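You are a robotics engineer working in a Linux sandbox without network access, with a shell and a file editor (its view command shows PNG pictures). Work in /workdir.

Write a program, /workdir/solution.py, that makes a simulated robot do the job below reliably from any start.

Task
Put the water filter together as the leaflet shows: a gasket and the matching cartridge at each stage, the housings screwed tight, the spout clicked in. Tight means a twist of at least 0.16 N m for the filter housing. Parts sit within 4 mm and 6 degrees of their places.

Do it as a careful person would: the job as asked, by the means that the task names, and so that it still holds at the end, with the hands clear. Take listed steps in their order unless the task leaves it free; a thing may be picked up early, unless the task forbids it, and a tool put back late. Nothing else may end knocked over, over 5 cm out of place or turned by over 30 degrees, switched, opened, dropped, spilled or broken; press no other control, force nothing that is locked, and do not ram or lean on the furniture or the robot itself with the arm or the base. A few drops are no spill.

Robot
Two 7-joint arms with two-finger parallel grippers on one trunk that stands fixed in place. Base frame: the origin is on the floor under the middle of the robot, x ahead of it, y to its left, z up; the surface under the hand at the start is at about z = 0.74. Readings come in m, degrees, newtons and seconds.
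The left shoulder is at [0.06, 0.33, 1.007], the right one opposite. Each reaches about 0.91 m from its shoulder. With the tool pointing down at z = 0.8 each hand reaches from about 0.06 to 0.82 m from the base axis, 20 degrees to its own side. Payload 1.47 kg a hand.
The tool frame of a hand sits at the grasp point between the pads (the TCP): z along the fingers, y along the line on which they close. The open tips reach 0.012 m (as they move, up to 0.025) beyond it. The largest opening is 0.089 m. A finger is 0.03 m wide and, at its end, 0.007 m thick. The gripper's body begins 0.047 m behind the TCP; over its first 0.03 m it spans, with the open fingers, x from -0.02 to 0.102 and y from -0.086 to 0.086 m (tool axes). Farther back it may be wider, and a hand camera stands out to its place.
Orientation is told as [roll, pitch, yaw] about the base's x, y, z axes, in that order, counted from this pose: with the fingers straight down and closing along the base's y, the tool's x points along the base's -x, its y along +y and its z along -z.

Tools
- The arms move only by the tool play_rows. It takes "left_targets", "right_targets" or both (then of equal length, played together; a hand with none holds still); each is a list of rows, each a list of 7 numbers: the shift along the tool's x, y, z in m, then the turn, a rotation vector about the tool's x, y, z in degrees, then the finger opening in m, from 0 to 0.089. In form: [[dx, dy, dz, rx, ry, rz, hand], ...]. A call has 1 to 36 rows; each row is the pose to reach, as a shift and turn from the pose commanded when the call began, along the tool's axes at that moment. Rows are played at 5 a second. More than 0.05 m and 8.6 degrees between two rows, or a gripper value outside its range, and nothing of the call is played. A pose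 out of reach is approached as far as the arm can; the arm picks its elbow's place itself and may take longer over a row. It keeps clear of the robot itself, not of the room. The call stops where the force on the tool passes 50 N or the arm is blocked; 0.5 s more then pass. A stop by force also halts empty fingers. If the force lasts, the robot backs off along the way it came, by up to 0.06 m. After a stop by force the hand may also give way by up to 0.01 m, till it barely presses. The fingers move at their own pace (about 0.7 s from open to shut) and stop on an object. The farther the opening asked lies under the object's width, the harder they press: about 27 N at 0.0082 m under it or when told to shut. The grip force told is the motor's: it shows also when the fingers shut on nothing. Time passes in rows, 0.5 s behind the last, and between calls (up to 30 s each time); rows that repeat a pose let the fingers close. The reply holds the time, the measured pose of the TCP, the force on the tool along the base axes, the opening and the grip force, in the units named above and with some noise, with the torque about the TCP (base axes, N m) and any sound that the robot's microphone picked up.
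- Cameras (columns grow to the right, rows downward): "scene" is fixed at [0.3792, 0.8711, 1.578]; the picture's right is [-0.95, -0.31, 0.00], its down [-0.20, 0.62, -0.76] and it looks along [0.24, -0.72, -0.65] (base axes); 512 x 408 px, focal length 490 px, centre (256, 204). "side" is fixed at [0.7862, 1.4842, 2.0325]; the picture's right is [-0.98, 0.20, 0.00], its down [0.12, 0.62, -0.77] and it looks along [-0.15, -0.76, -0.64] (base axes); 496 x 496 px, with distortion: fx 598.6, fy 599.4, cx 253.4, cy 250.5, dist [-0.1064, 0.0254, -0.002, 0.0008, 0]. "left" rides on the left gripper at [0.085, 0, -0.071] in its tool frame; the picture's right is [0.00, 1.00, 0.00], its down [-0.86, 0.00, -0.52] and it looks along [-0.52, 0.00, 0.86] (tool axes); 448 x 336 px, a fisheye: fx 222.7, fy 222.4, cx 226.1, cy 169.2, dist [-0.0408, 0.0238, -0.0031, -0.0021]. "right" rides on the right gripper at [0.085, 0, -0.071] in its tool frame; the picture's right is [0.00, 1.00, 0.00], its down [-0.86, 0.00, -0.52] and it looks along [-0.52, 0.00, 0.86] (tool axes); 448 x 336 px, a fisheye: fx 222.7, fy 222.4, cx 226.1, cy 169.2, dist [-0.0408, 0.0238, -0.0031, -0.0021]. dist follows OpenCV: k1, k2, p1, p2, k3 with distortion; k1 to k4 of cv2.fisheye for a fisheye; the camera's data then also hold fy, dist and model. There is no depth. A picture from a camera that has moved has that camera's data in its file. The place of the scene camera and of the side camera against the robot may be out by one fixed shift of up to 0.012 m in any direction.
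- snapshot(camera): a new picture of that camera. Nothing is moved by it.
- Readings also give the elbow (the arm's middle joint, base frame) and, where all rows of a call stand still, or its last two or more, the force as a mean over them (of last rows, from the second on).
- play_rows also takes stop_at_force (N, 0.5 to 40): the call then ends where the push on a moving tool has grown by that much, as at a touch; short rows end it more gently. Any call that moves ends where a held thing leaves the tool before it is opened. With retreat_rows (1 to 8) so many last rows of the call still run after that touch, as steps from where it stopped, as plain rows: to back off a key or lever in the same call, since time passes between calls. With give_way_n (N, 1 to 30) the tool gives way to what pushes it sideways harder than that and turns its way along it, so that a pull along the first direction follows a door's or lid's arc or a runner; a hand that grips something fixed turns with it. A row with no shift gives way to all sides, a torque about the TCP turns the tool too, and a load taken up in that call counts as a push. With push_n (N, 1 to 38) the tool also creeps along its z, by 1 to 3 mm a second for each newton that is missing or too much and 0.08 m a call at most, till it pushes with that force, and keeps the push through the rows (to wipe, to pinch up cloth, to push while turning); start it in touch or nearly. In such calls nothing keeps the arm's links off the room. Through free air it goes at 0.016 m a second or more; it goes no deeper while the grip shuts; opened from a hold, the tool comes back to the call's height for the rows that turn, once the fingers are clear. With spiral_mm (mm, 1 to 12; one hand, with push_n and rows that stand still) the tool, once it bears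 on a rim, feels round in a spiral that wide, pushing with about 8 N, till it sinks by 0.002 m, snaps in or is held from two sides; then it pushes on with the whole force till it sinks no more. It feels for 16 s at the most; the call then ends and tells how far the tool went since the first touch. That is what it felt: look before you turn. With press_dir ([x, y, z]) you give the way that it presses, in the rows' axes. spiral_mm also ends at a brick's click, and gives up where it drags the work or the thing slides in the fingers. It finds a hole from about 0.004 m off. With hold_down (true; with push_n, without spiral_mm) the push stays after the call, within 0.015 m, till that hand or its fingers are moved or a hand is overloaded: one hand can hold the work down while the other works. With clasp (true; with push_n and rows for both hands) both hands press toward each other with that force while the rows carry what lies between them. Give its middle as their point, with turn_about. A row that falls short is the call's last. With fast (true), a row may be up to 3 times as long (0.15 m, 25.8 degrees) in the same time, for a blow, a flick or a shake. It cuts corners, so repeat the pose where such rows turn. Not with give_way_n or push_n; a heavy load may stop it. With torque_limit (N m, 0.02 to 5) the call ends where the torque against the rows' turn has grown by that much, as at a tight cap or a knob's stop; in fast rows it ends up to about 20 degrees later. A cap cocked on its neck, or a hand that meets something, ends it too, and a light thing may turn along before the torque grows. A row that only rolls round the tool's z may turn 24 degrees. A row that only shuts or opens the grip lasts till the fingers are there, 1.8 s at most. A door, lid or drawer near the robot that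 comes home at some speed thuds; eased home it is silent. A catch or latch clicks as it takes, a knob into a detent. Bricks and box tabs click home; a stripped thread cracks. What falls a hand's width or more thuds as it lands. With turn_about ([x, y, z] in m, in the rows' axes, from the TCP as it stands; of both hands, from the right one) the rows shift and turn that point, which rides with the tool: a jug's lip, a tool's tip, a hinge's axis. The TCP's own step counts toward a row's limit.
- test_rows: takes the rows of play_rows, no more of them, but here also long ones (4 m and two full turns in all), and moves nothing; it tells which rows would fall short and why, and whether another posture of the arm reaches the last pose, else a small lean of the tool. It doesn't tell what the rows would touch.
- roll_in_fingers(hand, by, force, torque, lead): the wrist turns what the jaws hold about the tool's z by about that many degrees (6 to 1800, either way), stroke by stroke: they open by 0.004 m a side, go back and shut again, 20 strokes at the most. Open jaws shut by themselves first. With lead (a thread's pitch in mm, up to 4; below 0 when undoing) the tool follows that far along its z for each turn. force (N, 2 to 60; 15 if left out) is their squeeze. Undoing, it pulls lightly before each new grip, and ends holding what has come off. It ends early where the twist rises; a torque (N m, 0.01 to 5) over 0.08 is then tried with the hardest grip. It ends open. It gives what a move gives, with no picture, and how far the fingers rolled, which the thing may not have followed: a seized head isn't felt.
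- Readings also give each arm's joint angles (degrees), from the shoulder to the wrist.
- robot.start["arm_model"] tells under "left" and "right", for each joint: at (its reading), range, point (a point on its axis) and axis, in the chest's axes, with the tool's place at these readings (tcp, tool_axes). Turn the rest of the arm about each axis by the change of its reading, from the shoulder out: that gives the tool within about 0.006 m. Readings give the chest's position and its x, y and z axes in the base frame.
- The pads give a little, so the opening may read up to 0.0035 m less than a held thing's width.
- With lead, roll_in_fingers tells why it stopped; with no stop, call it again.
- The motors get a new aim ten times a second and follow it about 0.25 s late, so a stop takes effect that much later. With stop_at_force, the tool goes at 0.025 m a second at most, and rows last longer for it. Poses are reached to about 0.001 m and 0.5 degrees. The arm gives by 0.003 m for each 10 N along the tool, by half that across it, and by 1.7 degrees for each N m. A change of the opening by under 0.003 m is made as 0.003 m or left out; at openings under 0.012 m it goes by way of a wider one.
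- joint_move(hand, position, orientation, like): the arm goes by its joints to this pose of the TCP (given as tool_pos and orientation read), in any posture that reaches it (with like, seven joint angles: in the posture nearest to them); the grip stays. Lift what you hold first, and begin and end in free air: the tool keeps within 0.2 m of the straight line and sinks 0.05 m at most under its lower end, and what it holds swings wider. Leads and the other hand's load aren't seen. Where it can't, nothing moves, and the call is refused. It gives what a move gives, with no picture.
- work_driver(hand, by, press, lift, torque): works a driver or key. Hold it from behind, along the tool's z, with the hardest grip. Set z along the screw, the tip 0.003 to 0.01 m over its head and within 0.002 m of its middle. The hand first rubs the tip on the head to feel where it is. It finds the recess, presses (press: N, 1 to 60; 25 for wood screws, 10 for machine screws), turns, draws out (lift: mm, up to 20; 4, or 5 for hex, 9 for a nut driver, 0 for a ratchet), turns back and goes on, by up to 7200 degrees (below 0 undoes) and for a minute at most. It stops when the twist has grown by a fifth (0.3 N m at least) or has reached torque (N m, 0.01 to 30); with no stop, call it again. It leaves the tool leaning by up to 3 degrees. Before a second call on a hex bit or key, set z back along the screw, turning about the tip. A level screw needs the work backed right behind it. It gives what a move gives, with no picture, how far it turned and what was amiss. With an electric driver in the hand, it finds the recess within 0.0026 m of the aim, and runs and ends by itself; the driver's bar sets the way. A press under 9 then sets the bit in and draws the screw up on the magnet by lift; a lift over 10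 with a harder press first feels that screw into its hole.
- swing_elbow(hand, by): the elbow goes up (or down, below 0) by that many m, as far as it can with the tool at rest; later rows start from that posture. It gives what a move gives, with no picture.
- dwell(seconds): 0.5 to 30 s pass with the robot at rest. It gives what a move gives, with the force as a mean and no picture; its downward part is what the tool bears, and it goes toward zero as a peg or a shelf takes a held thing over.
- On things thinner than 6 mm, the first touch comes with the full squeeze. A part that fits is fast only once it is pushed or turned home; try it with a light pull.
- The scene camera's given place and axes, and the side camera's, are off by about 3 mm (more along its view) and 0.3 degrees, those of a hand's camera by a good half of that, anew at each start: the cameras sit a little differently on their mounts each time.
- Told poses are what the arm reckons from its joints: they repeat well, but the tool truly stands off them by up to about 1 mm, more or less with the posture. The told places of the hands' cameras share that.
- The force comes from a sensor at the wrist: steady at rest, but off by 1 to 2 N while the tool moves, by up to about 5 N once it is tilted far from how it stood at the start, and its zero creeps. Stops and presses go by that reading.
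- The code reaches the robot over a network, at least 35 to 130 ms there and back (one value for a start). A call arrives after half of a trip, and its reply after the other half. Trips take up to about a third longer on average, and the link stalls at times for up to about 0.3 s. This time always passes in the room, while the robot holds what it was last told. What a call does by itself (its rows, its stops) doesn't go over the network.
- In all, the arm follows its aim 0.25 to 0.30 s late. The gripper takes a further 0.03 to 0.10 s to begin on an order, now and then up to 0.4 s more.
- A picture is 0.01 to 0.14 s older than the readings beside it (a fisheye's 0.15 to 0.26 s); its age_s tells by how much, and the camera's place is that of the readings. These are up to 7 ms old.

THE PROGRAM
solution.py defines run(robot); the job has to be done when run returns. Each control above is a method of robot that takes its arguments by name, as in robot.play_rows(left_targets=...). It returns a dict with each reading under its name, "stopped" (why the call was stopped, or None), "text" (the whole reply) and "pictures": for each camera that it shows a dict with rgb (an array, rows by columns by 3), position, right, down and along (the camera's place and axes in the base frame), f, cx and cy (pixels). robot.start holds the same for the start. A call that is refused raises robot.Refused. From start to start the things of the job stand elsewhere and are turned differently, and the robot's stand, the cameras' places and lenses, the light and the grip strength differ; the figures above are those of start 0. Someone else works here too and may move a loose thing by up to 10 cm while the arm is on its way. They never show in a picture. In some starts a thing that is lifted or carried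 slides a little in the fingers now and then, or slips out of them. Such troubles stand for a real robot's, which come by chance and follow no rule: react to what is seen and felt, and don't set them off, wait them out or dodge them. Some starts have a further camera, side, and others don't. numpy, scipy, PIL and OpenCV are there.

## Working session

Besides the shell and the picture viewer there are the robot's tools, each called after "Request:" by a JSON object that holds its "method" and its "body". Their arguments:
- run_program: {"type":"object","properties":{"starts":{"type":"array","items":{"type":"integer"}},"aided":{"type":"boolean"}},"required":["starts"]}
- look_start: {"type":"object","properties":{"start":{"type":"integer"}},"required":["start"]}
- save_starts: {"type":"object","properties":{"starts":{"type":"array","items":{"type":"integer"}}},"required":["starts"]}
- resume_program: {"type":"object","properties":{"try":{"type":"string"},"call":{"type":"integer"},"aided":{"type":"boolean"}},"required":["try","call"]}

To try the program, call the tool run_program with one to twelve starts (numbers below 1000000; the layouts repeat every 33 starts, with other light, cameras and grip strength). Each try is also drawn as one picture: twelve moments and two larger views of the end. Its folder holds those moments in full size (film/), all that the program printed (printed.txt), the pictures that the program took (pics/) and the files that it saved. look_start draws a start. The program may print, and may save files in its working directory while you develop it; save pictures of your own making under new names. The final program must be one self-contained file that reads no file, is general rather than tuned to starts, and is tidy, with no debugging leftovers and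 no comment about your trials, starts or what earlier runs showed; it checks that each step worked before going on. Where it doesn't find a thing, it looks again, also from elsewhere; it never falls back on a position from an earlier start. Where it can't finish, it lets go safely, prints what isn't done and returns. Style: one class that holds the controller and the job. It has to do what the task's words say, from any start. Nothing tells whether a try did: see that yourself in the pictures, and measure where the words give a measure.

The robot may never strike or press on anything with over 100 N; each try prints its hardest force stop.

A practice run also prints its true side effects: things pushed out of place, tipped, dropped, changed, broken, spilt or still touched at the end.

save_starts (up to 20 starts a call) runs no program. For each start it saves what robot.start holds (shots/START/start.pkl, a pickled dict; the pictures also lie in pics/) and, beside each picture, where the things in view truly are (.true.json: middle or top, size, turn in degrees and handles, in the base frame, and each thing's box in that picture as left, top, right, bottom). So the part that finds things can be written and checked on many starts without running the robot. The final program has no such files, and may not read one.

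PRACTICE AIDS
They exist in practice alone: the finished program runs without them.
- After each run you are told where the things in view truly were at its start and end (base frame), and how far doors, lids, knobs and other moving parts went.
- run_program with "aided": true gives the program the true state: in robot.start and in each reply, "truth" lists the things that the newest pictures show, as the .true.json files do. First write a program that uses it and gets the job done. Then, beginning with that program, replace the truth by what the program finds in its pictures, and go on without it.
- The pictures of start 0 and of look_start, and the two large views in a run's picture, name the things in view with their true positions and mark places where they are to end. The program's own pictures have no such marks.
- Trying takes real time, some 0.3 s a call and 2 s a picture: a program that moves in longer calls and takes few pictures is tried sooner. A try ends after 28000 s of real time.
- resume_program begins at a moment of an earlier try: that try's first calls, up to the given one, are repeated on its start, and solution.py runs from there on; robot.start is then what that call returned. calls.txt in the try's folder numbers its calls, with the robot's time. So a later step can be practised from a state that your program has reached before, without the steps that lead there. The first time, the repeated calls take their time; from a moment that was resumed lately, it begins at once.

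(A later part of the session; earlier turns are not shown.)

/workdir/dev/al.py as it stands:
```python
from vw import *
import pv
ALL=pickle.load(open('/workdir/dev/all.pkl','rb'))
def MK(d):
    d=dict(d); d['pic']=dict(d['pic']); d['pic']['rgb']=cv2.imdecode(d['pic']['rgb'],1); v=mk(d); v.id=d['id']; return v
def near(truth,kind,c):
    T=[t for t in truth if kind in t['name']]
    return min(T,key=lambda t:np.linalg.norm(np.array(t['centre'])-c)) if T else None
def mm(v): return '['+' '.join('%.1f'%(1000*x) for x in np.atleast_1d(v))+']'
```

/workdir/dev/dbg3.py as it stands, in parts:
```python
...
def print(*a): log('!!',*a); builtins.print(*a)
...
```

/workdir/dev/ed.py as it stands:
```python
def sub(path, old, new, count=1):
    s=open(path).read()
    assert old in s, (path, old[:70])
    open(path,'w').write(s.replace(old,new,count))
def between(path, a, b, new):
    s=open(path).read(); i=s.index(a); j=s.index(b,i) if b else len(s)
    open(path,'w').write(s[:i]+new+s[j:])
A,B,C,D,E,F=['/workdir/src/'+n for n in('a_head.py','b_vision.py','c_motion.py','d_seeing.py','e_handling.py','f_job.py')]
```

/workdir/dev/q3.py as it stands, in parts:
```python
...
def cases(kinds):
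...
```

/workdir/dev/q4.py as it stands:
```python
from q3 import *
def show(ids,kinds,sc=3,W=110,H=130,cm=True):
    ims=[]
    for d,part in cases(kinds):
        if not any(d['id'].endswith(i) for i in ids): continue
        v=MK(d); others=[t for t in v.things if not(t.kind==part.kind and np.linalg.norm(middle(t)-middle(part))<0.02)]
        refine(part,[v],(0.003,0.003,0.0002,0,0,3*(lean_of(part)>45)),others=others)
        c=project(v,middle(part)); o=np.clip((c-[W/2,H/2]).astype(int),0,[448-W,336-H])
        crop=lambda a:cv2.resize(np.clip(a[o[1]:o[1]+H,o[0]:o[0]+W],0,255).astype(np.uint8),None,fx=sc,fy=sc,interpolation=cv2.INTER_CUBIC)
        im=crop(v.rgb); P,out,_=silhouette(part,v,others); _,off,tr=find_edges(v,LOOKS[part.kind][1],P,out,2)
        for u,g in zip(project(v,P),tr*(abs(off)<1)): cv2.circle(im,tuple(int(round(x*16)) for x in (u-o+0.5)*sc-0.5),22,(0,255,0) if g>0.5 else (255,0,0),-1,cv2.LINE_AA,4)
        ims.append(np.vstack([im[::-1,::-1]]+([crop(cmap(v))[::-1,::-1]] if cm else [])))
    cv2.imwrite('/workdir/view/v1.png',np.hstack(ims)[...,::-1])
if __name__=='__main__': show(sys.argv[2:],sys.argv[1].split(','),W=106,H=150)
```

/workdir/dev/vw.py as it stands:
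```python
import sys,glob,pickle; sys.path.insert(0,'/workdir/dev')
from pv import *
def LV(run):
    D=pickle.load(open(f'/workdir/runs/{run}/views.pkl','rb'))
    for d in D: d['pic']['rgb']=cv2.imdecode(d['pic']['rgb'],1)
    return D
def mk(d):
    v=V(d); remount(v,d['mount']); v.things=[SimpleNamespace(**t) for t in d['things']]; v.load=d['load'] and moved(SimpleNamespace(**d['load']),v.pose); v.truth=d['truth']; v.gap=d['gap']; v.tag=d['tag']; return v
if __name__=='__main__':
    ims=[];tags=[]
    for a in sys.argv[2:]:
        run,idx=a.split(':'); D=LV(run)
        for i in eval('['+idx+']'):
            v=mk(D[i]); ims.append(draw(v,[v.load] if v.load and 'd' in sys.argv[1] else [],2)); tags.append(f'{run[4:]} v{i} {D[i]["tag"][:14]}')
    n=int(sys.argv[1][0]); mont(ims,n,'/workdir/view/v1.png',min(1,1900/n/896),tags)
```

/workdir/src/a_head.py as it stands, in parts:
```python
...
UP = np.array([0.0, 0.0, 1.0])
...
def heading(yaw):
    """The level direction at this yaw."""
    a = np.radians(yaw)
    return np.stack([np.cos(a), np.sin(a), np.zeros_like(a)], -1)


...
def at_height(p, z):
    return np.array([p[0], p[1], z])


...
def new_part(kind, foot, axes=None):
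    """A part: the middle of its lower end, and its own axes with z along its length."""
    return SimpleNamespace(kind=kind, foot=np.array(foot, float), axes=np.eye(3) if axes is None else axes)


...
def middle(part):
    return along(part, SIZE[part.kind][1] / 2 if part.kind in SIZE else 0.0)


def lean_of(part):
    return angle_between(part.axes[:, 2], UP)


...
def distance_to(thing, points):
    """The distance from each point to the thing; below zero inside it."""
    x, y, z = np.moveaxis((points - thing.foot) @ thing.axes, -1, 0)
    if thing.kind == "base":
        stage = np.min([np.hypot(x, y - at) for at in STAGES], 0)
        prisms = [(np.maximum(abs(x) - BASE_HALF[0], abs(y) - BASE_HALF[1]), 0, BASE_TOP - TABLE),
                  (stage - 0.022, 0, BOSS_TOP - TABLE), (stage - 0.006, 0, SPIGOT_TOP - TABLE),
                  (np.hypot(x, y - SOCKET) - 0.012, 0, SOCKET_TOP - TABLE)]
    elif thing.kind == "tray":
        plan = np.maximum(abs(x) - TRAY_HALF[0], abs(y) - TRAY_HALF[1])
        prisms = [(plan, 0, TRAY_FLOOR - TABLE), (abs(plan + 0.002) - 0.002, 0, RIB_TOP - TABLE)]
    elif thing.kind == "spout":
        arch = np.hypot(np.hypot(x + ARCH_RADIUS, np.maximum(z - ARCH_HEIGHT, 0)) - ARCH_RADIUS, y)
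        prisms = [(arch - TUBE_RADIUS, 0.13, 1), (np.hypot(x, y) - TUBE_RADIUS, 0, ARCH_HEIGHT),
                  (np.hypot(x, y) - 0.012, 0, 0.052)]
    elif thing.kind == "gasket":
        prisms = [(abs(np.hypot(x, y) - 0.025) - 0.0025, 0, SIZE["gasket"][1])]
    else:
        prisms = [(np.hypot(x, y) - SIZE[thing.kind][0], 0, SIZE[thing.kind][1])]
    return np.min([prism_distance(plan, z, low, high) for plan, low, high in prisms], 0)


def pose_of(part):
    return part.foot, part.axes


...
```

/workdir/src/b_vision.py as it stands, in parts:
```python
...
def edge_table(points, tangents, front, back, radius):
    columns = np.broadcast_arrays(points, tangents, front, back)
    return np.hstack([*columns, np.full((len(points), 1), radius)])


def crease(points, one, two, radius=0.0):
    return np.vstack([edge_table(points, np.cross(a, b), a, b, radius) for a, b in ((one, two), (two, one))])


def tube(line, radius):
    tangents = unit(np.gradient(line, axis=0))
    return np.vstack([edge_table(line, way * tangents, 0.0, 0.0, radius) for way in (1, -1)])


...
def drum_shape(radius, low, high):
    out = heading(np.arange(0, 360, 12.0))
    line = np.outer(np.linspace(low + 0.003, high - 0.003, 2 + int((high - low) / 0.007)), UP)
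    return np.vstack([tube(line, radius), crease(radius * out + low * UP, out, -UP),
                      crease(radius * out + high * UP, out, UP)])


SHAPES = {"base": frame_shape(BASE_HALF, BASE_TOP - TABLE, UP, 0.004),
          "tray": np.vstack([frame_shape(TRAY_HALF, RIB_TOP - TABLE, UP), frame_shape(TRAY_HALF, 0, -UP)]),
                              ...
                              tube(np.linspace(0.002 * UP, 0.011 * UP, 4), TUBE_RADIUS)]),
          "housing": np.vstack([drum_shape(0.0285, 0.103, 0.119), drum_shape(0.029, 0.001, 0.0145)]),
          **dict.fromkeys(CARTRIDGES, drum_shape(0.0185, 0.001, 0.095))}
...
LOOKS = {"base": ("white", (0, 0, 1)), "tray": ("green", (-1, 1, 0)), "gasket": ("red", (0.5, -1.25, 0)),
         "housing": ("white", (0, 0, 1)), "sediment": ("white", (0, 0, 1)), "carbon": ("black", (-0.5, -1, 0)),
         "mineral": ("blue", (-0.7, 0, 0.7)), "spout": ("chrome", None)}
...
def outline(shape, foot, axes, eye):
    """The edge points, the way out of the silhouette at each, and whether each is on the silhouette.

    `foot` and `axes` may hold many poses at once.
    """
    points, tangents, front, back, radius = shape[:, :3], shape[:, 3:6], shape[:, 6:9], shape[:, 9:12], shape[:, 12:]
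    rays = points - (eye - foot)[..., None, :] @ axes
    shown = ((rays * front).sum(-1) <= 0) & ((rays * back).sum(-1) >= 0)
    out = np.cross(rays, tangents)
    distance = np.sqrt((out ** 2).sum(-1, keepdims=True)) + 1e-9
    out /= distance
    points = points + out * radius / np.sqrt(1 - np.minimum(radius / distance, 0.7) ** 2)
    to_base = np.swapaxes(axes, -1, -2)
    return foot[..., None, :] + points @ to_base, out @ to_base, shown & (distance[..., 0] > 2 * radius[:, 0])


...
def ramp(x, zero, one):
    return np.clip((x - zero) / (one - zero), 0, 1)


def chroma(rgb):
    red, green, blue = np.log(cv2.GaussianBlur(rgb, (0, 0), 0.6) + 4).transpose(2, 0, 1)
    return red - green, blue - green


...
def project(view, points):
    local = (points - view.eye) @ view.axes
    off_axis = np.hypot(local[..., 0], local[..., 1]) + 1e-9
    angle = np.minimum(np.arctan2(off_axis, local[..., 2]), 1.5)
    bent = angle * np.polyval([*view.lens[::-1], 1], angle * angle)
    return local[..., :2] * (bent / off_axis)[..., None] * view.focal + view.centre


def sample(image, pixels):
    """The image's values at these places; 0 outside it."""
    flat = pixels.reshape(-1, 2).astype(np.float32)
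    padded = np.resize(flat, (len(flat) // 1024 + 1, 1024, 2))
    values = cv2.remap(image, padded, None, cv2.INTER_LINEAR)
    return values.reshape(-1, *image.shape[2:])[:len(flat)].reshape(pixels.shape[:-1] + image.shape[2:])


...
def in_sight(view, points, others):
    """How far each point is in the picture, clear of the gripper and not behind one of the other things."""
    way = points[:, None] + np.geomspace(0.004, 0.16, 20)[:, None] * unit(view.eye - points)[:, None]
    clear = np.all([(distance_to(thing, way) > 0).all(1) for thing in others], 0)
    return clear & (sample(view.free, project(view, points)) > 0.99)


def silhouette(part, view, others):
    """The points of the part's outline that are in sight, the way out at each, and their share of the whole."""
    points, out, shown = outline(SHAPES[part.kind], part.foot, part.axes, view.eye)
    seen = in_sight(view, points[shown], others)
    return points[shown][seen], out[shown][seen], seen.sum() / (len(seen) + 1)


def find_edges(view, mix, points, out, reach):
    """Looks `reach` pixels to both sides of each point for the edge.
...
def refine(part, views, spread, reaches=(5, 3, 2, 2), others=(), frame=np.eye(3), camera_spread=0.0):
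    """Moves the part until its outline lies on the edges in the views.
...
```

View /workdir/view/v1.png

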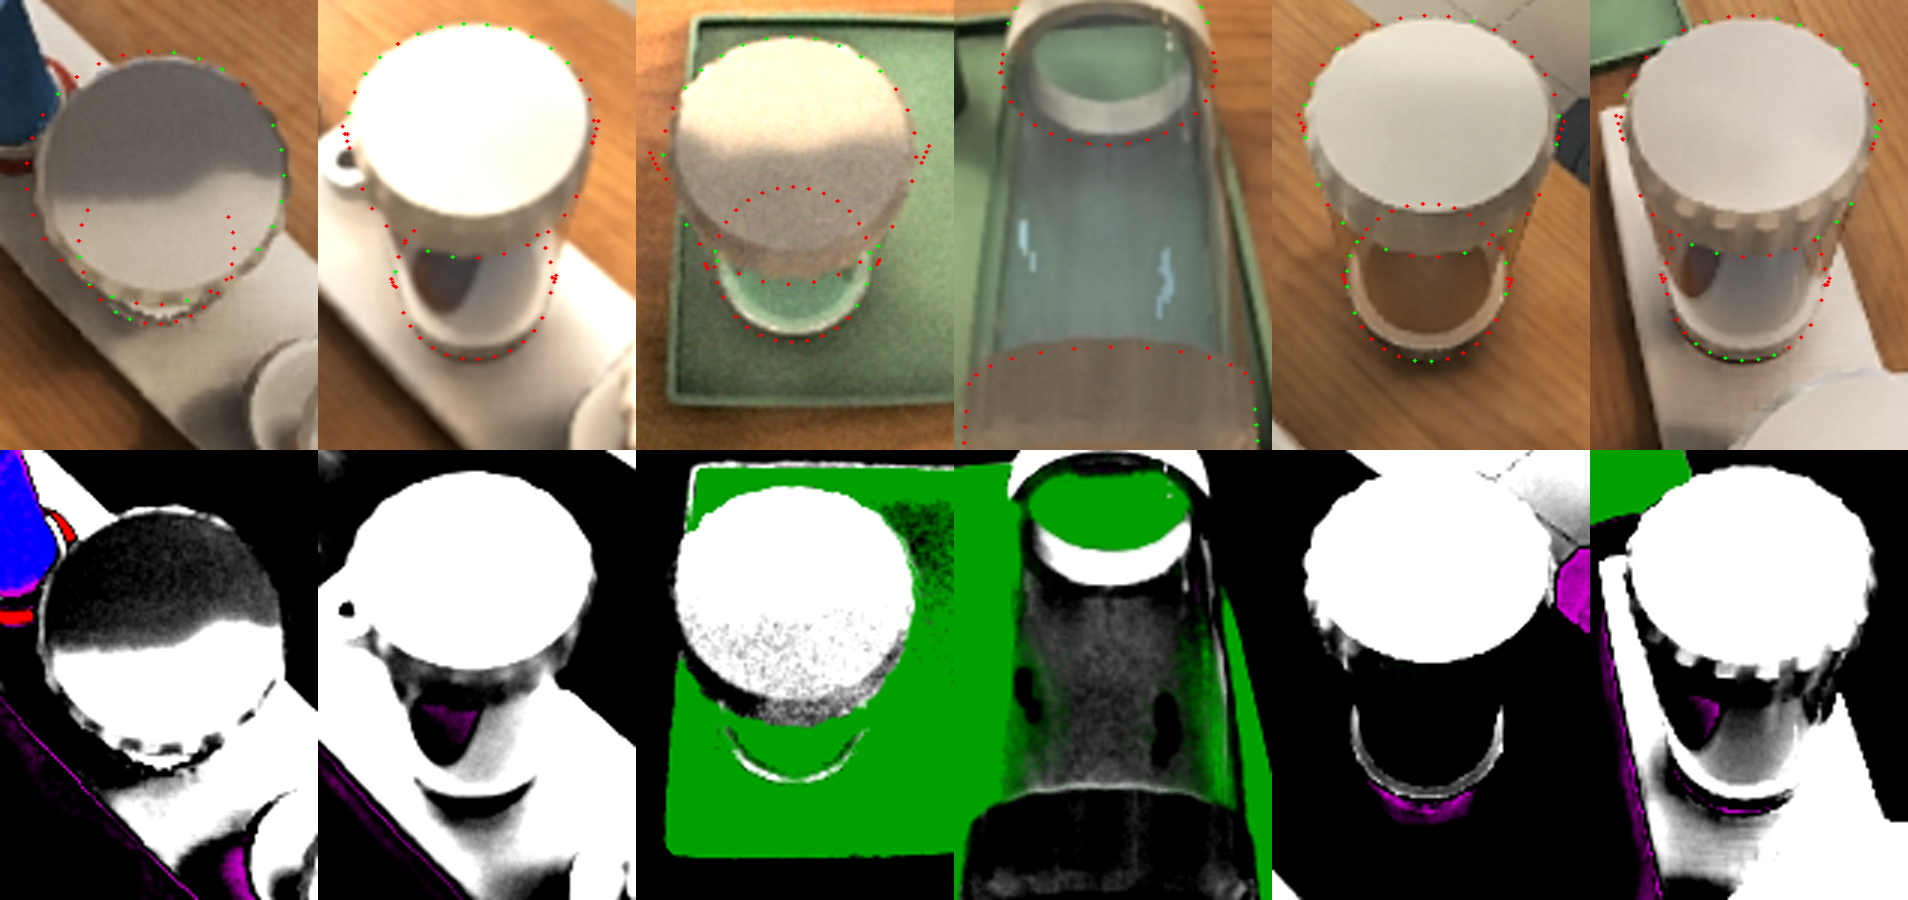

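```bash
cd /workdir; cp -r src src_025; cat > dev/e1.py <<'E'
from ed import *
sub(B,'''    points = points + out * radius / np.sqrt(1 - np.minimum(radius / distance, 0.7) ** 2)
''','''    sine = np.minimum(radius / distance, 0.7)
    points = points + radius * (np.sqrt(1 - sine ** 2) * out - sine * np.cross(tangents, out))
''')
sub(B,'''SHAPES = {''','''def housing_shape():
    """The cap with its flat top, and the threaded ring with its bore; the glass between them hardly shows."""
    out = heading(np.arange(0, 360, 12.0))
    return np.vstack([tube(np.outer([0.105, 0.11, 0.115], UP), 0.028), crease(0.028 * out + 0.103 * UP, out, -UP),
                      crease(0.0257 * out + 0.1205 * UP, UP, out)[:len(out)] * np.r_[np.ones(9), 0, 0, 0, 1],
                      drum_shape(0.029, 0.001, 0.0145), crease(0.0235 * out + 0.001 * UP, -out, -UP),
                      crease(0.0235 * out + 0.0145 * UP, -out, UP)])


SHAPES = {''')
sub(B,'''"housing": np.vstack([drum_shape(0.0285, 0.103, 0.119), drum_shape(0.029, 0.001, 0.0145)]),''','''"housing": housing_shape(),''')
sub(B,'''"housing": ("white", (0, 0, 1))''','''"housing": ("white", None)''')
sub(B,'''    seen = in_sight(view, points[shown], others)
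''','''    seen = in_sight(view, points[shown], others)
    if part.kind == "housing":
        seen &= in_sight(view, points[shown], [new_part("cap", *pose_of(part))])
''')
sub(A,'''    elif thing.kind == "gasket":
        prisms''','''    elif thing.kind == "cap":
        prisms = [(np.hypot(x, y) - 0.0265, 0.105, 0.119)]
    elif thing.kind == "gasket":
        prisms''')
E
cd dev; python3 e1.py; python3 q3.py housing;  python3 q4.py housing start2:63 start108:78 start131:91 start127:66 start131:101 start120:56
```

```text
['housing'] free 118 edge [0.19 0.29 0.45 0.6 ] con [0.15 0.26 0.33 0.52] sum [0.55 0.72 0.79 1.11] err [0.97 1.68 4.9 ]
['housing'] seated 32 edge [0.39 0.47 0.54 0.62] con [0.07 0.27 0.33 0.44] sum [0.64 0.84 0.89 1.05] err [0.76 1.28 2.37]
   neg 450 edge [0.19 0.28 0.33 0.38] con [0.   0.09 0.18 0.33] sum [0.19 0.32 0.44 0.61]
   worst [('start2:60', np.float64(0.4), np.float64(0.15)), ('start2:63', np.float64(0.57), np.float64(0.07)), ('start108:72', np.float64(0.38), np.float64(0.29)), ('start127:59', np.float64(0.48), np.float64(0.22)), ('start102:79', np.float64(0.36), np.float64(0.36)), ('start30:52', np.float64(0.4), np.float64(0.32))]
```

View /workdir/view/v1.png

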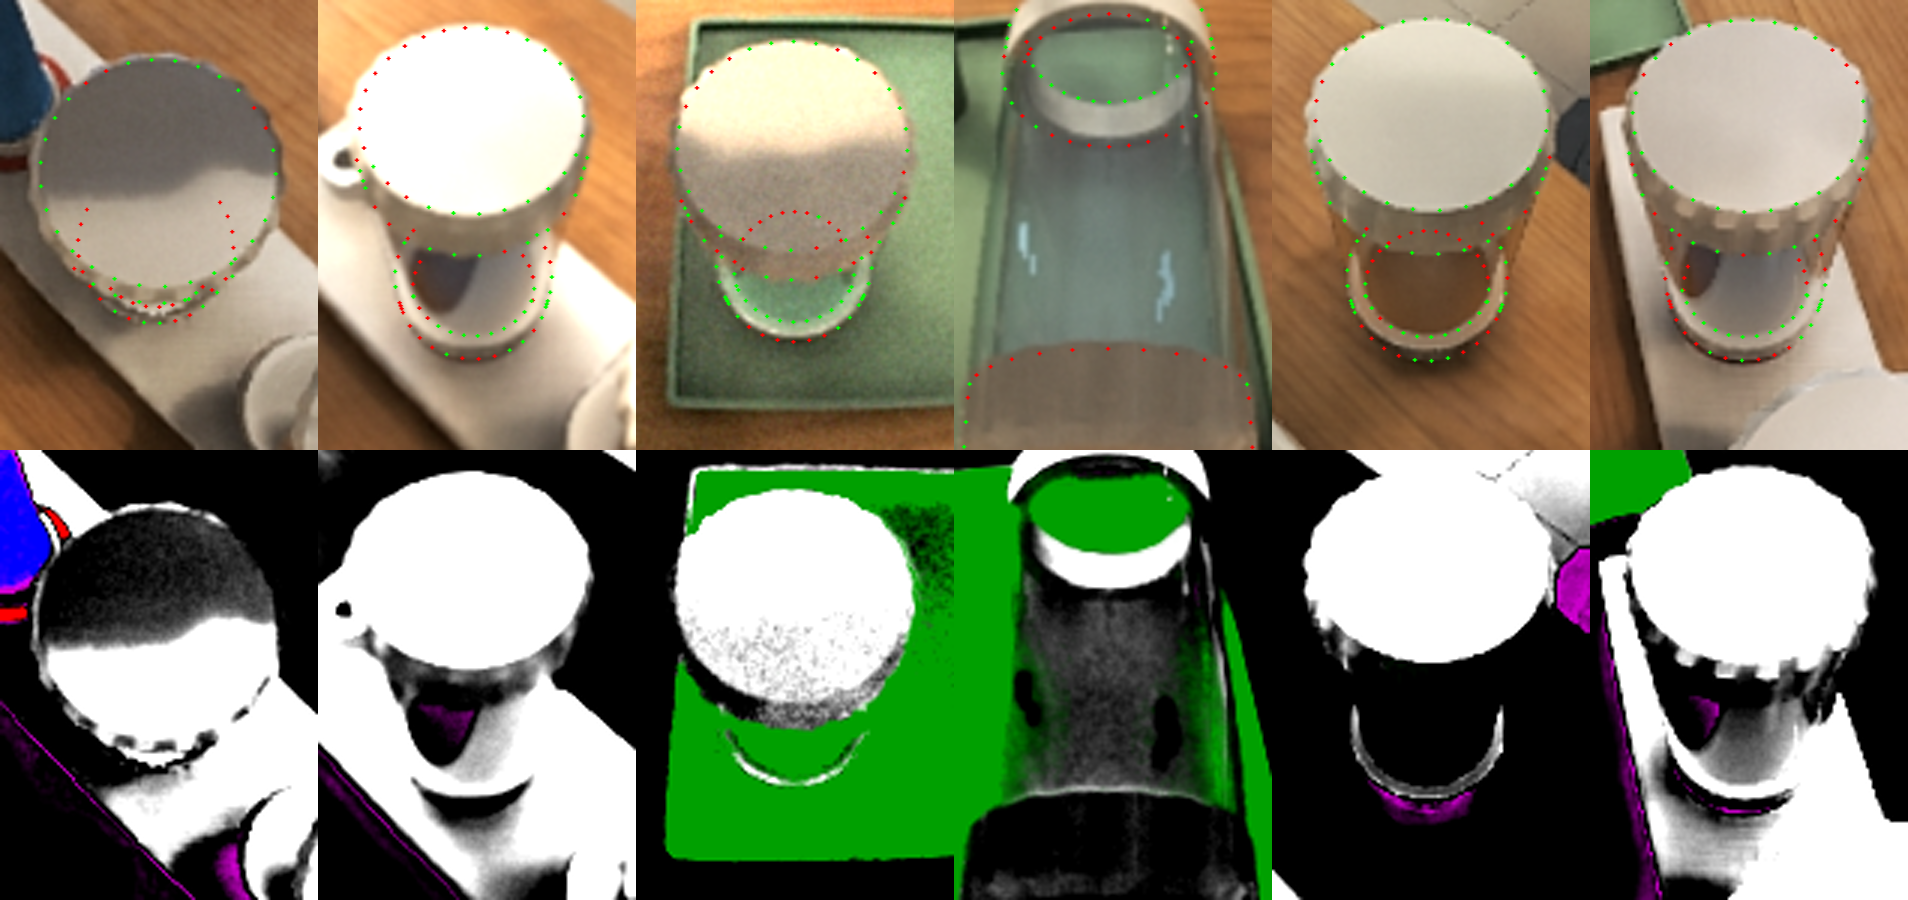

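```bash
cd /workdir; cat > dev/e1.py <<'E'
from ed import *
sub(B,'np.geomspace(0.004, 0.16, 20)','np.arange(0.004, 0.16, 0.005)')
between(B,'def housing_shape','SHAPES = {','''def housing_shape():
    """The cap with its flat top, and the threaded ring with its bore; the glass between them hardly shows."""
    out = heading(np.arange(0, 360, 12.0))
    rim = np.cross(UP, out)
    return np.vstack([edge_table(0.0257 * out + 0.1205 * UP, rim, UP, 0.0, 0.0),
                      tube(np.outer([0.105, 0.11, 0.115], UP), 0.028), crease(0.028 * out + 0.103 * UP, out, -UP),
                      drum_shape(0.029, 0.001, 0.0145), crease(0.0235 * out + 0.001 * UP, -out, -UP),
                      crease(0.0235 * out + 0.0145 * UP, -out, UP)])


''')
E
cat > dev/q5.py <<'E'
from q3 import *
import collections
G=collections.defaultdict(list); S=SHAPES['housing']
for d,part in cases(['housing']):
    if lean_of(part)>45: continue
    v=MK(d); others=[t for t in v.things if not(t.kind==part.kind and np.linalg.norm(middle(t)-middle(part))<0.02)]
    refine(part,[v],(0.003,0.003,0.0002,0,0,0),others=others)
    P,out,sh=outline(S,part.foot,part.axes,v.eye); sh=sh&in_sight(v,P,others)&in_sight(v,P,[new_part('cap',*pose_of(part))])
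    ps,off,tr=find_edges(v,None,P[sh],out[sh],3); nearside=((P-part.foot)@(v.eye-part.foot)*[1]).copy()
    ns=(at_height(v.eye-part.foot,0)@(P-part.foot).T>0)[sh]; outw=((P-part.foot)[:,:2]*out[:,:2]).sum(1)[sh]>0
    for s,a,b,t,n,o in zip(S[sh],ps,off,tr,ns,outw): G[(round(np.hypot(*s[:2])+s[12],4),round(s[2],4) if s[12]==0 else round(s[2],1),int(n),int(o))].append((1000*a*b,t,t*(abs(b)<1)))
for k,a in sorted(G.items()):
    a=np.array(a); w=a[:,1]>0.7; print(tuple(float(x) for x in k),len(a),'trust %.2f hit %.2f'%(a[:,1].mean(),a[:,2].mean()),'off mm',np.percentile(a[w,0],[25,50,75]) if w.any() else '')
E
cd dev; python3 e1.py; python3 q3.py housing; python3 q5.py
```

```text
['housing'] free 118 edge [0.18 0.36 0.46 0.63] con [0.1  0.25 0.34 0.54] sum [0.46 0.72 0.84 1.18] err [0.98 1.59 4.59]
['housing'] seated 32 edge [0.41 0.48 0.55 0.63] con [0.07 0.28 0.34 0.44] sum [0.71 0.83 0.92 1.06] err [0.8  1.28 2.38]
   neg 450 edge [0.2  0.29 0.33 0.39] con [0.   0.09 0.18 0.38] sum [0.19 0.33 0.44 0.7 ]
   worst [('start2:60', np.float64(0.36), np.float64(0.1)), ('start108:72', np.float64(0.38), np.float64(0.29)), ('start127:59', np.float64(0.47), np.float64(0.22)), ('start2:63', np.float64(0.64), np.float64(0.07)), ('start102:79', np.float64(0.36), np.float64(0.36)), ('start127:66', np.float64(0.47), np.float64(0.26))]
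(0.0235, 0.001, 0.0, 0.0) 736 trust 0.86 hit 0.19 off mm [-2.904 -1.997 -0.782]
(0.0235, 0.001, 1.0, 0.0) 246 trust 1.00 hit 0.84 off mm [-0.589 -0.105  0.376]
(0.0235, 0.0145, 1.0, 0.0) 1281 trust 1.00 hit 0.92 off mm [-0.106  0.115  0.379]
(0.0257, 0.1205, 0.0, 1.0) 1680 trust 0.99 hit 0.44 off mm [0.482 0.896 1.479]
(0.0257, 0.1205, 1.0, 1.0) 1680 trust 0.91 hit 0.67 off mm [0.109 0.314 0.751]
(0.028, 0.1, 1.0, 1.0) 558 trust 0.99 hit 0.34 off mm [0.445 0.826 1.065]
(0.028, 0.103, 1.0, 1.0) 1227 trust 0.98 hit 0.75 off mm [0.014 0.317 0.684]
(0.029, 0.0, 1.0, 1.0) 558 trust 0.98 hit 0.88 off mm [-0.398  0.161  0.487]
(0.029, 0.001, 1.0, 1.0) 1203 trust 0.99 hit 0.52 off mm [-2.214 -0.717  0.066]
(0.029, 0.0145, 0.0, 1.0) 672 trust 0.89 hit 0.58 off mm [-0.411  0.132  0.949]
(0.029, 0.0145, 1.0, 1.0) 346 trust 1.00 hit 0.81 off mm [-0.666 -0.041  0.408]
```

```bash
cd /workdir; cat > dev/e1.py <<'E'
from ed import *
between(B,'def housing_shape','SHAPES = {','''def housing_shape():
    """The cap with its flat top, and the threaded ring with its bore; the glass between them hardly shows."""
    out = heading(np.arange(0, 360, 12.0))
    rim = np.cross(UP, out)
    return np.vstack([drum_shape(0.0286, 0.103, 0.118), edge_table(0.026 * out + 0.1205 * UP, rim, UP, -out, 0.0),
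                      drum_shape(0.029, 0.001, 0.0145), edge_table(0.0235 * out + 0.0145 * UP, -rim, UP, 0.0, 0.0),
                      edge_table(0.0235 * out + 0.001 * UP, rim, -UP, 0.0, 0.0)])


''')
E
cd dev; python3 e1.py; python3 q3.py housing; python3 q5.py; python3 q4.py housing start2:60 start108:72 start127:59 start102:79 start127:66 start30:52
```

```text
['housing'] free 118 edge [0.39 0.46 0.61 0.75] con [0.06 0.2  0.27 0.53] sum [0.52 0.77 0.88 1.29] err [0.99 1.58 2.39]
['housing'] seated 32 edge [0.61 0.61 0.67 0.76] con [0.08 0.27 0.34 0.45] sum [0.78 0.98 1.05 1.21] err [0.8  1.28 1.73]
   neg 450 edge [0.2  0.29 0.33 0.39] con [0.   0.08 0.17 0.35] sum [0.19 0.33 0.46 0.7 ]
   worst [('start127:59', np.float64(0.46), np.float64(0.06)), ('start108:72', np.float64(0.39), np.float64(0.19)), ('start127:66', np.float64(0.49), np.float64(0.11)), ('start127:65', np.float64(0.5), np.float64(0.27)), ('start2:63', np.float64(0.69), np.float64(0.08)), ('start120:69', np.float64(0.56), np.float64(0.22))]
(0.0235, 0.0145, 0.0, 0.0) 638 trust 0.94 hit 0.59 off mm [-0.741  0.098  0.808]
(0.0235, 0.0145, 1.0, 0.0) 1521 trust 1.00 hit 0.91 off mm [-0.248  0.009  0.268]
(0.026, 0.1205, 1.0, 1.0) 1249 trust 0.90 hit 0.76 off mm [-0.084  0.07   0.304]
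(0.0286, 0.1, 1.0, 1.0) 744 trust 0.99 hit 0.81 off mm [0.015 0.284 0.501]
(0.0286, 0.103, 1.0, 1.0) 1220 trust 0.98 hit 0.83 off mm [-0.43  -0.107  0.216]
(0.0286, 0.118, 0.0, 1.0) 1680 trust 0.99 hit 0.83 off mm [-0.471 -0.086  0.19 ]
(0.0286, 0.118, 1.0, 1.0) 460 trust 0.99 hit 0.76 off mm [-0.645 -0.131  0.137]
(0.029, 0.0, 1.0, 1.0) 558 trust 0.97 hit 0.88 off mm [-0.321  0.165  0.543]
(0.029, 0.001, 1.0, 1.0) 1208 trust 0.99 hit 0.54 off mm [-2.151 -0.728  0.117]
(0.029, 0.0145, 0.0, 1.0) 674 trust 0.89 hit 0.58 off mm [-0.411  0.1    0.871]
(0.029, 0.0145, 1.0, 1.0) 344 trust 0.99 hit 0.83 off mm [-0.587  0.014  0.436]
```

View /workdir/view/v1.png

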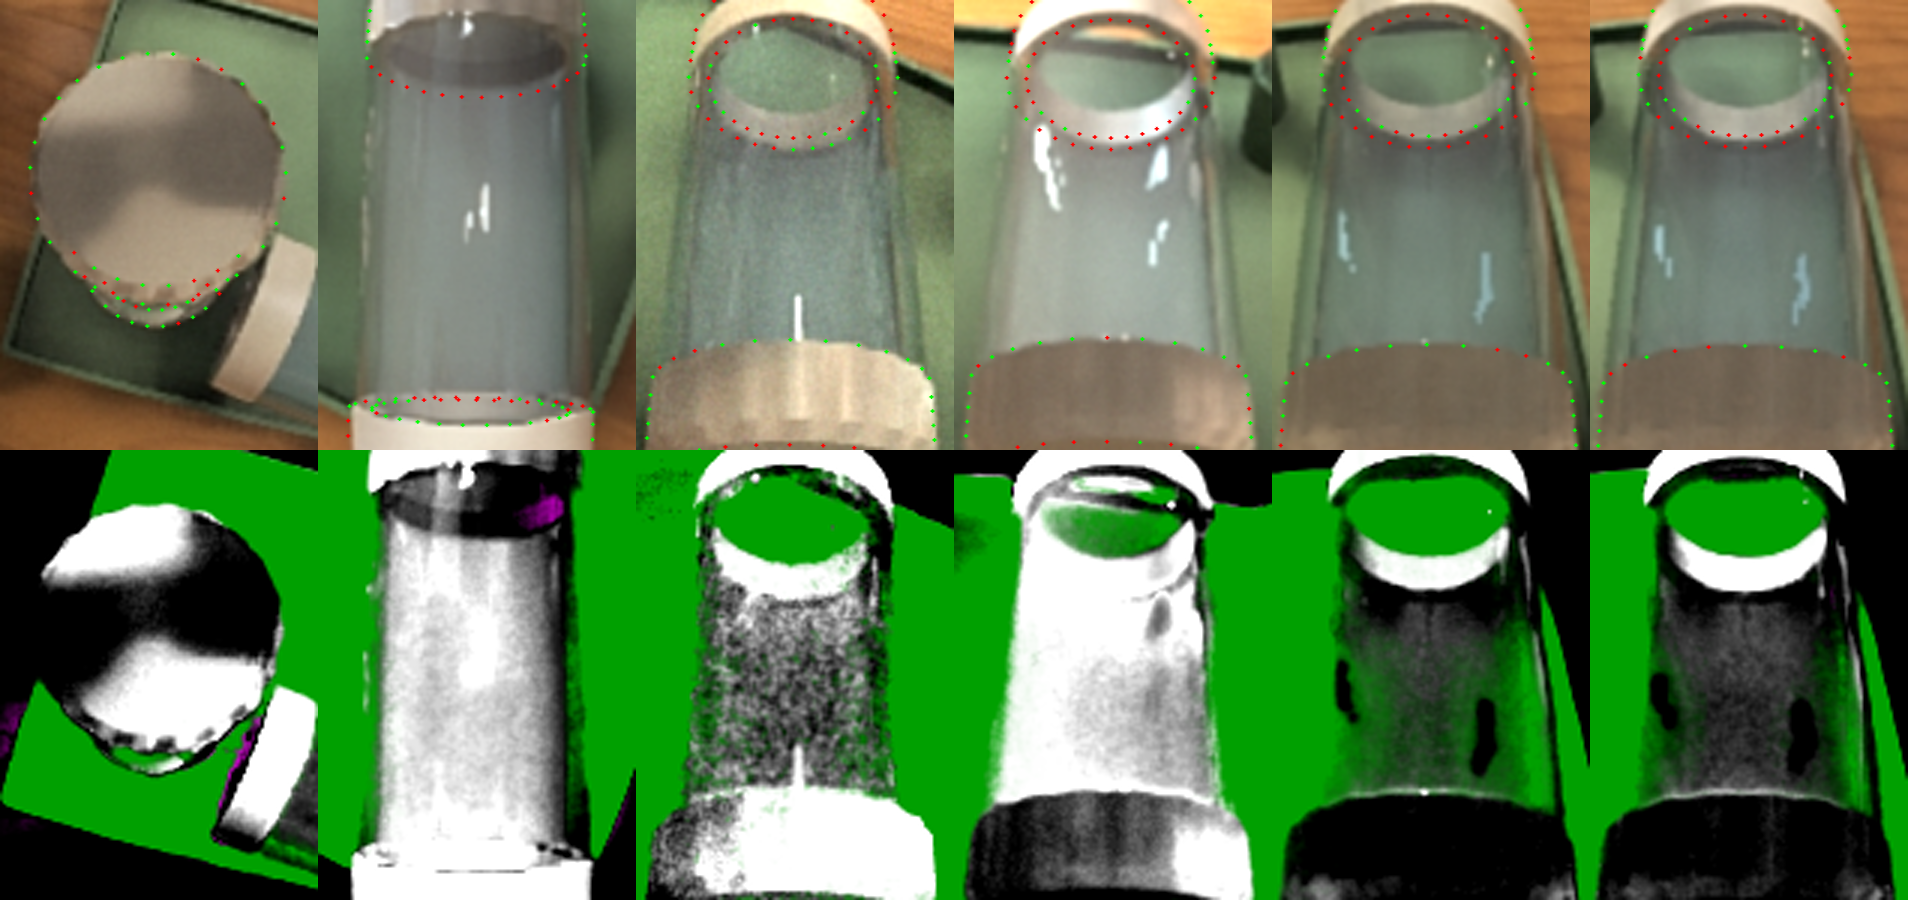

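```bash
cd /workdir; for n in 102 104 131 120 127 100 129 108; do echo == $n; grep -B3 -A0 "not where it was\|not seen to sit" runs/025_start$n/log.txt | grep -v "^--" | cut -c1-140 | head -12; done; cat > dev/q6.py <<'E'
# things that jump between two views without being handled
from al import *
import collections
R=collections.defaultdict(list)
for d in ALL: R[d['id'].split(':')[0]].append(d)
for run,D in R.items():
    last={}
    for d in D:
        for t in d['truth']:
            n=t['name']; c=np.array(t['centre']); key=t.get('id',n)
            same=[x for x in d['truth'] if x['name']==n]
            if len(same)>1 or n in('housing','gasket'): continue
            if key in last and np.linalg.norm(last[key][0][:2]-c[:2])>0.008 and abs(last[key][0][2]-c[2])<0.006 and c[2]<0.81: print(run,last[key][1],'->',d['id'].split(':')[1],d['tag'],n,mm(last[key][0]),mm(c-last[key][0]))
            last[key]=(c,d['id'].split(':')[1])
print(D[3]['truth'][:3])
E
cd dev; python3 q6.py | cut -c1-600
```

```text
== 102
666/383 fit_housing(2,) cpu 25
     v71 housing OK 1 ev 0.95 0.56 0.48 [675.2 -324.9 772.1] err [0.2 0.1 -0.9] tilt 90.4/90
     v72 housing NO 1 ev 0.99 0.18 0.00 [674.2 -325.7 772.1] err [-57.8 -47.7 -0.9] tilt 90.4/90
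!! Trouble: the housing is not where it was.
== 104
     v33 gasket OK 2 ev 0.90 0.92 0.99 [651.4 110.3 784.1] err [-1.6 -0.7 0.1] tilt 19.8/20
     v35 base OK 1 ev 0.59 0.96 0.91 [643.2 -12.4 740.0] err [-1.8 -0.4 0.0] tilt 0.0/0 yaw -0.3/0.0
     v36 gasket OK 1 ev 0.78 0.90 0.97 [644.2 109.4 780.9] err [-0.8 0.4 -2.1] tilt 15.8/17
!! Trouble: the gasket is not seen to sit in its place.
     v46 mineral OK 1 ev 0.98 0.90 0.96 [644.5 -70.3 835.4] err [-0.5 -1.3 0.4] tilt 0.3/0
285/209 fit_cartridge(1,) cpu 13
     v47 carbon NO 1 ev 0.98 0.57 0.24 [724.6 205.3 791.5] err [-0.4 -0.7 0.5] tilt 0.0/0
!! Trouble: the carbon is not where it was.
== 131
   748/442 TRAVEL FAILED right [694.1 -418.0 830.5] [-0. -0. -1.] tw 68 lag 0.7 cannot 0 J[2, 38, -14, 75, 9, 67, 105]
     v80 housing OK 1 ev 0.99 0.50 0.48 [695.0 -415.2 770.5] err [-0.0 2.8 -2.5] tilt 89.8/90
     v81 housing NO 1 ev 0.97 0.10 0.02 [695.3 -414.9 770.5] err [-16.7 47.1 -2.5] tilt 89.8/90
!! Trouble: the housing is not where it was.
   833/492 STRAIGHTEN right J[68, 66, -12, 128, 47, -90, 17] J[-16, -32, 0, 134, 0, 78, 1]
     v90 housing OK 1 ev 0.99 0.48 0.36 [526.3 -1.1 800.5] err [1.3 -0.1 0.5] tilt 0.0/0
     v91 housing NO 1 ev 0.99 0.24 0.23 [526.0 -0.9 800.5] err [1.0 0.1 0.5] tilt 0.0/0
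!! Trouble: the housing is not where it was.
== 120
460/292 fit_housing(1,) cpu 15
     v55 housing OK 1 ev 0.98 0.49 0.46 [736.3 -428.0 804.5] err [1.3 1.0 0.5] tilt 0.0/0
     v56 housing NO 1 ev 0.99 0.22 0.31 [736.4 -428.7 804.5] err [1.4 0.3 0.5] tilt 0.0/0
!! Trouble: the housing is not where it was.
== 127
     v48 base OK 1 ev 0.28 0.67 0.47 [644.2 -12.4 740.0] err [-0.8 -0.4 0.0] tilt 0.0/0 yaw -0.2/0.0
   334/242 lower to [779.0] got [644.7 106.0 784.7] F [0.3, 0.0, 0.7] gap 0.0371 28.4 lean 5 twist 319
     v49 sediment NO 1 ev 0.98 0.55 0.13 [644.4 106.0 834.9] err [0.4 -0.0 -0.1] tilt 0.2/0
!! Trouble: the sediment is not seen to sit in its place.
490/299 fit_housing(1,) cpu 18
     v58 housing OK 1 ev 0.99 0.46 0.48 [722.4 -261.7 772.7] err [1.4 0.3 -0.3] tilt 90.5/90
     v59 housing NO 1 ev 0.96 0.37 0.18 [723.3 -261.6 772.7] err [2.3 0.4 -0.3] tilt 90.5/90
!! Trouble: the housing is not where it was.
   856/509 lower to [799.0] got [642.1 -69.5 798.7] F [0.2, 0.3, -1.2] gap 0.0573 28.0 lean 8 twist 200
   859/510 lower to [771.0] got [642.4 -69.3 780.0] F [0.3, 0.6, 0.0] gap 0.0573 27.8 lean 8 twist 200
     v89 housing NO 1 ev 0.87 0.15 0.10 [642.3 -69.0 845.5] err [-6.7 -6.0 0.5] tilt 0.9/5
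!! Trouble: the housing is not seen to sit in its place.
== 100
   404/305 lower to [799.0] got [646.3 104.1 798.8] F [-0.2, 0.1, -1.6] gap 0.0575 28.3 lean 16 twist 172
   407/306 lower to [771.0] got [644.2 104.8 780.6] F [-2.3, 0.5, -2.1] gap 0.0571 28.2 lean 17 twist 172
     v61 housing OK 1 ev 0.82 0.54 0.53 [644.5 103.1 839.9] err [-0.5 -2.9 -4.1] tilt 0.1/0
!! Trouble: the housing is not seen to sit in its place.
== 129
     v55 base OK 1 ev 0.23 0.80 0.48 [644.3 -13.3 740.0] err [-0.7 -1.3 0.0] tilt 0.0/0 yaw -0.3/0.0
   379/277 lower to [779.0] got [645.7 104.7 783.7] F [1.0, 0.2, 1.0] gap 0.0376 27.7 lean 1 twist 320
     v56 sediment NO 1 ev 0.98 0.57 0.12 [644.0 104.6 835.3] err [0.0 -1.4 0.3] tilt 0.4/0
!! Trouble: the sediment is not seen to sit in its place.
== 108
025_start108 38 -> 39 fit_cartridge(2,) mineral cartridge [772.0 459.0 791.0] [-250.0 -1.0 -4.0]
025_start112 43 -> 44 fit_cartridge(1,) carbon cartridge [747.0 228.0 791.0] [-226.0 -229.0 -4.0]
025_start116 33 -> 34 fit_gasket(0,) sediment cartridge [728.0 213.0 791.0] [25.0 39.0 0.0]
025_start116 33 -> 34 fit_gasket(0,) carbon cartridge [747.0 128.0 791.0] [72.0 65.0 0.0]
025_start116 33 -> 34 fit_gasket(0,) mineral cartridge [732.0 274.0 791.0] [-13.0 30.0 0.0]
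025_start116 33 -> 34 fit_gasket(0,) parts tray [705.0 216.0 746.0] [26.0 27.0 0.0]
025_start129 35 -> 36 fit_cartridge(2,) mineral cartridge [771.0 456.0 791.0] [-252.0 -349.0 -4.0]
025_start131 61 -> 62 fit_cartridge(0,) sediment cartridge [754.0 258.0 791.0] [-231.0 -178.0 1.0]
[{'name': 'rubber gasket', 'centre': [0.68, 0.355, 0.755], 'size': [0.055, 0.055, 0.004], 'yaw': -97.0, 'tilt': 0, 'foot_top_z': [0.753, 0.757]}, {'name': 'sediment cartridge', 'centre': [0.753, 0.258, 0.791], 'size': [0.035, 0.035, 0.095], 'yaw': -97.0, 'tilt': 0, 'foot_top_z': [0.744, 0.839]}, {'name': 'rubber gasket', 'centre': [0.67, 0.267, 0.755], 'size': [0.055, 0.055, 0.004], 'yaw': -97.0, 'tilt': 0, 'foot_top_z': [0.753, 0.757]}]
```

```bash
cd /workdir; cat dev/s2.py dev/ds.py | head -60; cat > dev/q7.py <<'E'
# carbon colour statistics
from al import *
I=[];O=[]
for d in ALL[::3]:
    t=near(d['truth'],'carbon',np.zeros(3))
    if not t or t['tilt']>2 or (d['load'] and d['load']['kind']=='carbon') or 'housing' in d['tag'] or 'spout' in d['tag']: continue
    v=MK(d); p=new_part('carbon',np.array(t['centre'])-0.0475*UP); others=[x for x in v.things if x.kind!='carbon']
    if 'survey' in d['tag'] and not 15<=int(d['id'].split(':')[1])<=17: continue
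    P,out,sh=silhouette(p,v,others)
    if sh<0.8: continue
    red,blue=chroma(v.rgb); M=np.dstack([v.rgb.max(-1),red,blue]).astype(np.float32)
    I.append(sample(M,project(v,P-0.005*out))); O.append(sample(M,project(v,P+0.007*out)))
print(len(I)); I=np.vstack(I);O=np.vstack(O)
for n,A in(('in',I),('out',O)): print(n,'light',np.percentile(A[:,0],[2,10,50,80,90,97]),'red',np.percentile(A[:,1],[2,10,50,90,98]),'blue',np.percentile(A[:,2],[2,10,50,90,98]),'r+b',np.percentile(A[:,1]+A[:,2],[2,10,50,90,98]))
def sc(f): print('in %.2f out %.2f'%(f(*I.T).mean(),f(*O.T).mean()))
sc(lambda l,r,b:ramp(l,72,52)*ramp(r+b,-.22,-.1)*ramp(r,.45,.3))
for a,b_ in((90,65),(100,70),(115,80)):
  for c,e in((-.22,-.1),(-.18,-.08)):
    sc(lambda l,r,b:ramp(l,a,b_)*ramp(r+b,c,e)*ramp(r,.45,.3)*ramp(b,-.4,-.25)*ramp(b-r,.5,.3))
E
cd dev; python3 q7.py
```

```text
from vw import *
import vw,pv
G=find_edges.__globals__
CASES=(('0',57),('17',65),('30',43),('41',50),('41',53),('41',56),('45',44),('51',36),('51',39),('51',42))
VS=[]
for run,i in CASES:
    d=LV('023_start'+run)[i]; v=mk(d); mask_gripper(v,d['opose'],d['ogap']); v.p=SimpleNamespace(**d['oload']); v.op=d['opose']; VS.append(v)
col=np.vstack([drum_shape(0.009,0.015,0.052)[::1],tube(np.outer(np.linspace(0.002,0.011,4),UP),0.0048)])
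SH={'tube':SHAPES['spout'],'col':np.vstack([SHAPES['spout'],col]),'colonly':np.vstack([tube(spout_line()[20:],TUBE_RADIUS),col])}
def fit(v):
    fits=[]; pose=v.op; load=moved(v.p,inverse(pose))
    for slide,swing in product(np.arange(-0.012,0.025,0.006),(0,-4,4,-8,8)):
        part=moved(load,(pose[0]-slide*UP,pose[1]@turn([0,1,0],swing)))
        refine(part,[v],(0.003,0.0007,0.003,0.7,3,0.5),(4,3,2,2),v.things,pose[1])
        fits.append((sum(evidence(part,[v],v.things)[1:]),part))
    return max(fits,key=lambda f:f[0])
ims=[]
for name,mix in eval(sys.argv[1]):
    SHAPES['spout']=SH[name]; LOOKS['spout']=('chrome',mix); out=[];row=[]
    for v in VS:
        sc,p=fit(v); t=[t for t in v.truth if 'spout' in t['name']][0]; e=(middle(p)-0.028*p.axes[:,0]-t['centre'])*1000
        out.append('%.2f x%+.1f z%+.1f f%+.1f t%.1f/%d'%(sc,e[0],e[2],(p.foot-v.p.foot)[0]*1000,lean_of(p),t['tilt']))
        u=(project(v,v.p.foot)*5).astype(int); row.append(draw(v,[p],5)[u[1]-200:u[1]+70,u[0]-95:u[0]+95])
    print(name,mix); print(' | '.join(out)); ims+=row
mont(ims,10,'/workdir/view/v1.png',1)
import pickle,glob,cv2,numpy as np,sys
RUNS=sorted(glob.glob('/workdir/runs/021_*'))+['/workdir/runs/020_start2']
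def load(r): return pickle.load(open(r+'/data.pkl','rb'))
def alltruth(D):
    A={}
    for d in D:
        for t in d['truth'] or []: A[(t['name'],tuple(t['centre']))]=t
    return list(A.values())
def mont(ims,nc,out,sc=1.0,tags=None,rot=True):
    L=[]
    for k,im in enumerate(ims):
        if im.ndim==2: im=np.dstack([im]*3)
        im=np.clip(im,0,255).astype(np.uint8)[:,:,::-1]
        if rot: im=im[::-1,::-1]
        im=cv2.resize(im.copy(),None,fx=sc,fy=sc,interpolation=cv2.INTER_AREA if sc<1 else cv2.INTER_CUBIC)
        if tags: cv2.putText(im,str(tags[k]),(3,14),0,0.5,(0,255,255),1)
        L.append(im)
    H=max(i.shape[0] for i in L); W=max(i.shape[1] for i in L)
    L=[cv2.copyMakeBorder(i,0,H-i.shape[0],0,W-i.shape[1],0) for i in L]
    while len(L)%nc: L.append(L[0]*0)
    cv2.imwrite(out,np.vstack([np.hstack(L[k:k+nc]) for k in range(0,len(L),nc)]))
if __name__=='__main__':
    D=load(sys.argv[1]); idx=eval(sys.argv[2]) if len(sys.argv)>2 else range(len(D)); sc=float(sys.argv[3]) if len(sys.argv)>3 else 0.7
    mont([D[i]['pic']['rgb'] for i in idx],int(1950/448/sc),'/workdir/view/v1.png',sc,[f"{i} {D[i]['tag']}" for i in idx])
189
in light [ 18.64   25.176  43.571  56.587  70.771 101.44 ] red [-0.05   0.005  0.092  0.196  0.287] blue [-0.237 -0.156 -0.045  0.016  0.047] r+b [-0.199 -0.065  0.05   0.129  0.178]
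out light [ 45.448  72.649 123.364 164.179 183.019 205.821] red [-0.22  -0.195 -0.01   0.456  0.508] blue [-0.639 -0.588 -0.317 -0.223 -0.079] r+b [-0.527 -0.489 -0.293 -0.032  0.076]
in 0.80 out 0.00
in 0.88 out 0.01
in 0.87 out 0.01
in 0.90 out 0.01
in 0.88 out 0.01
in 0.92 out 0.01
in 0.91 out 0.01
```

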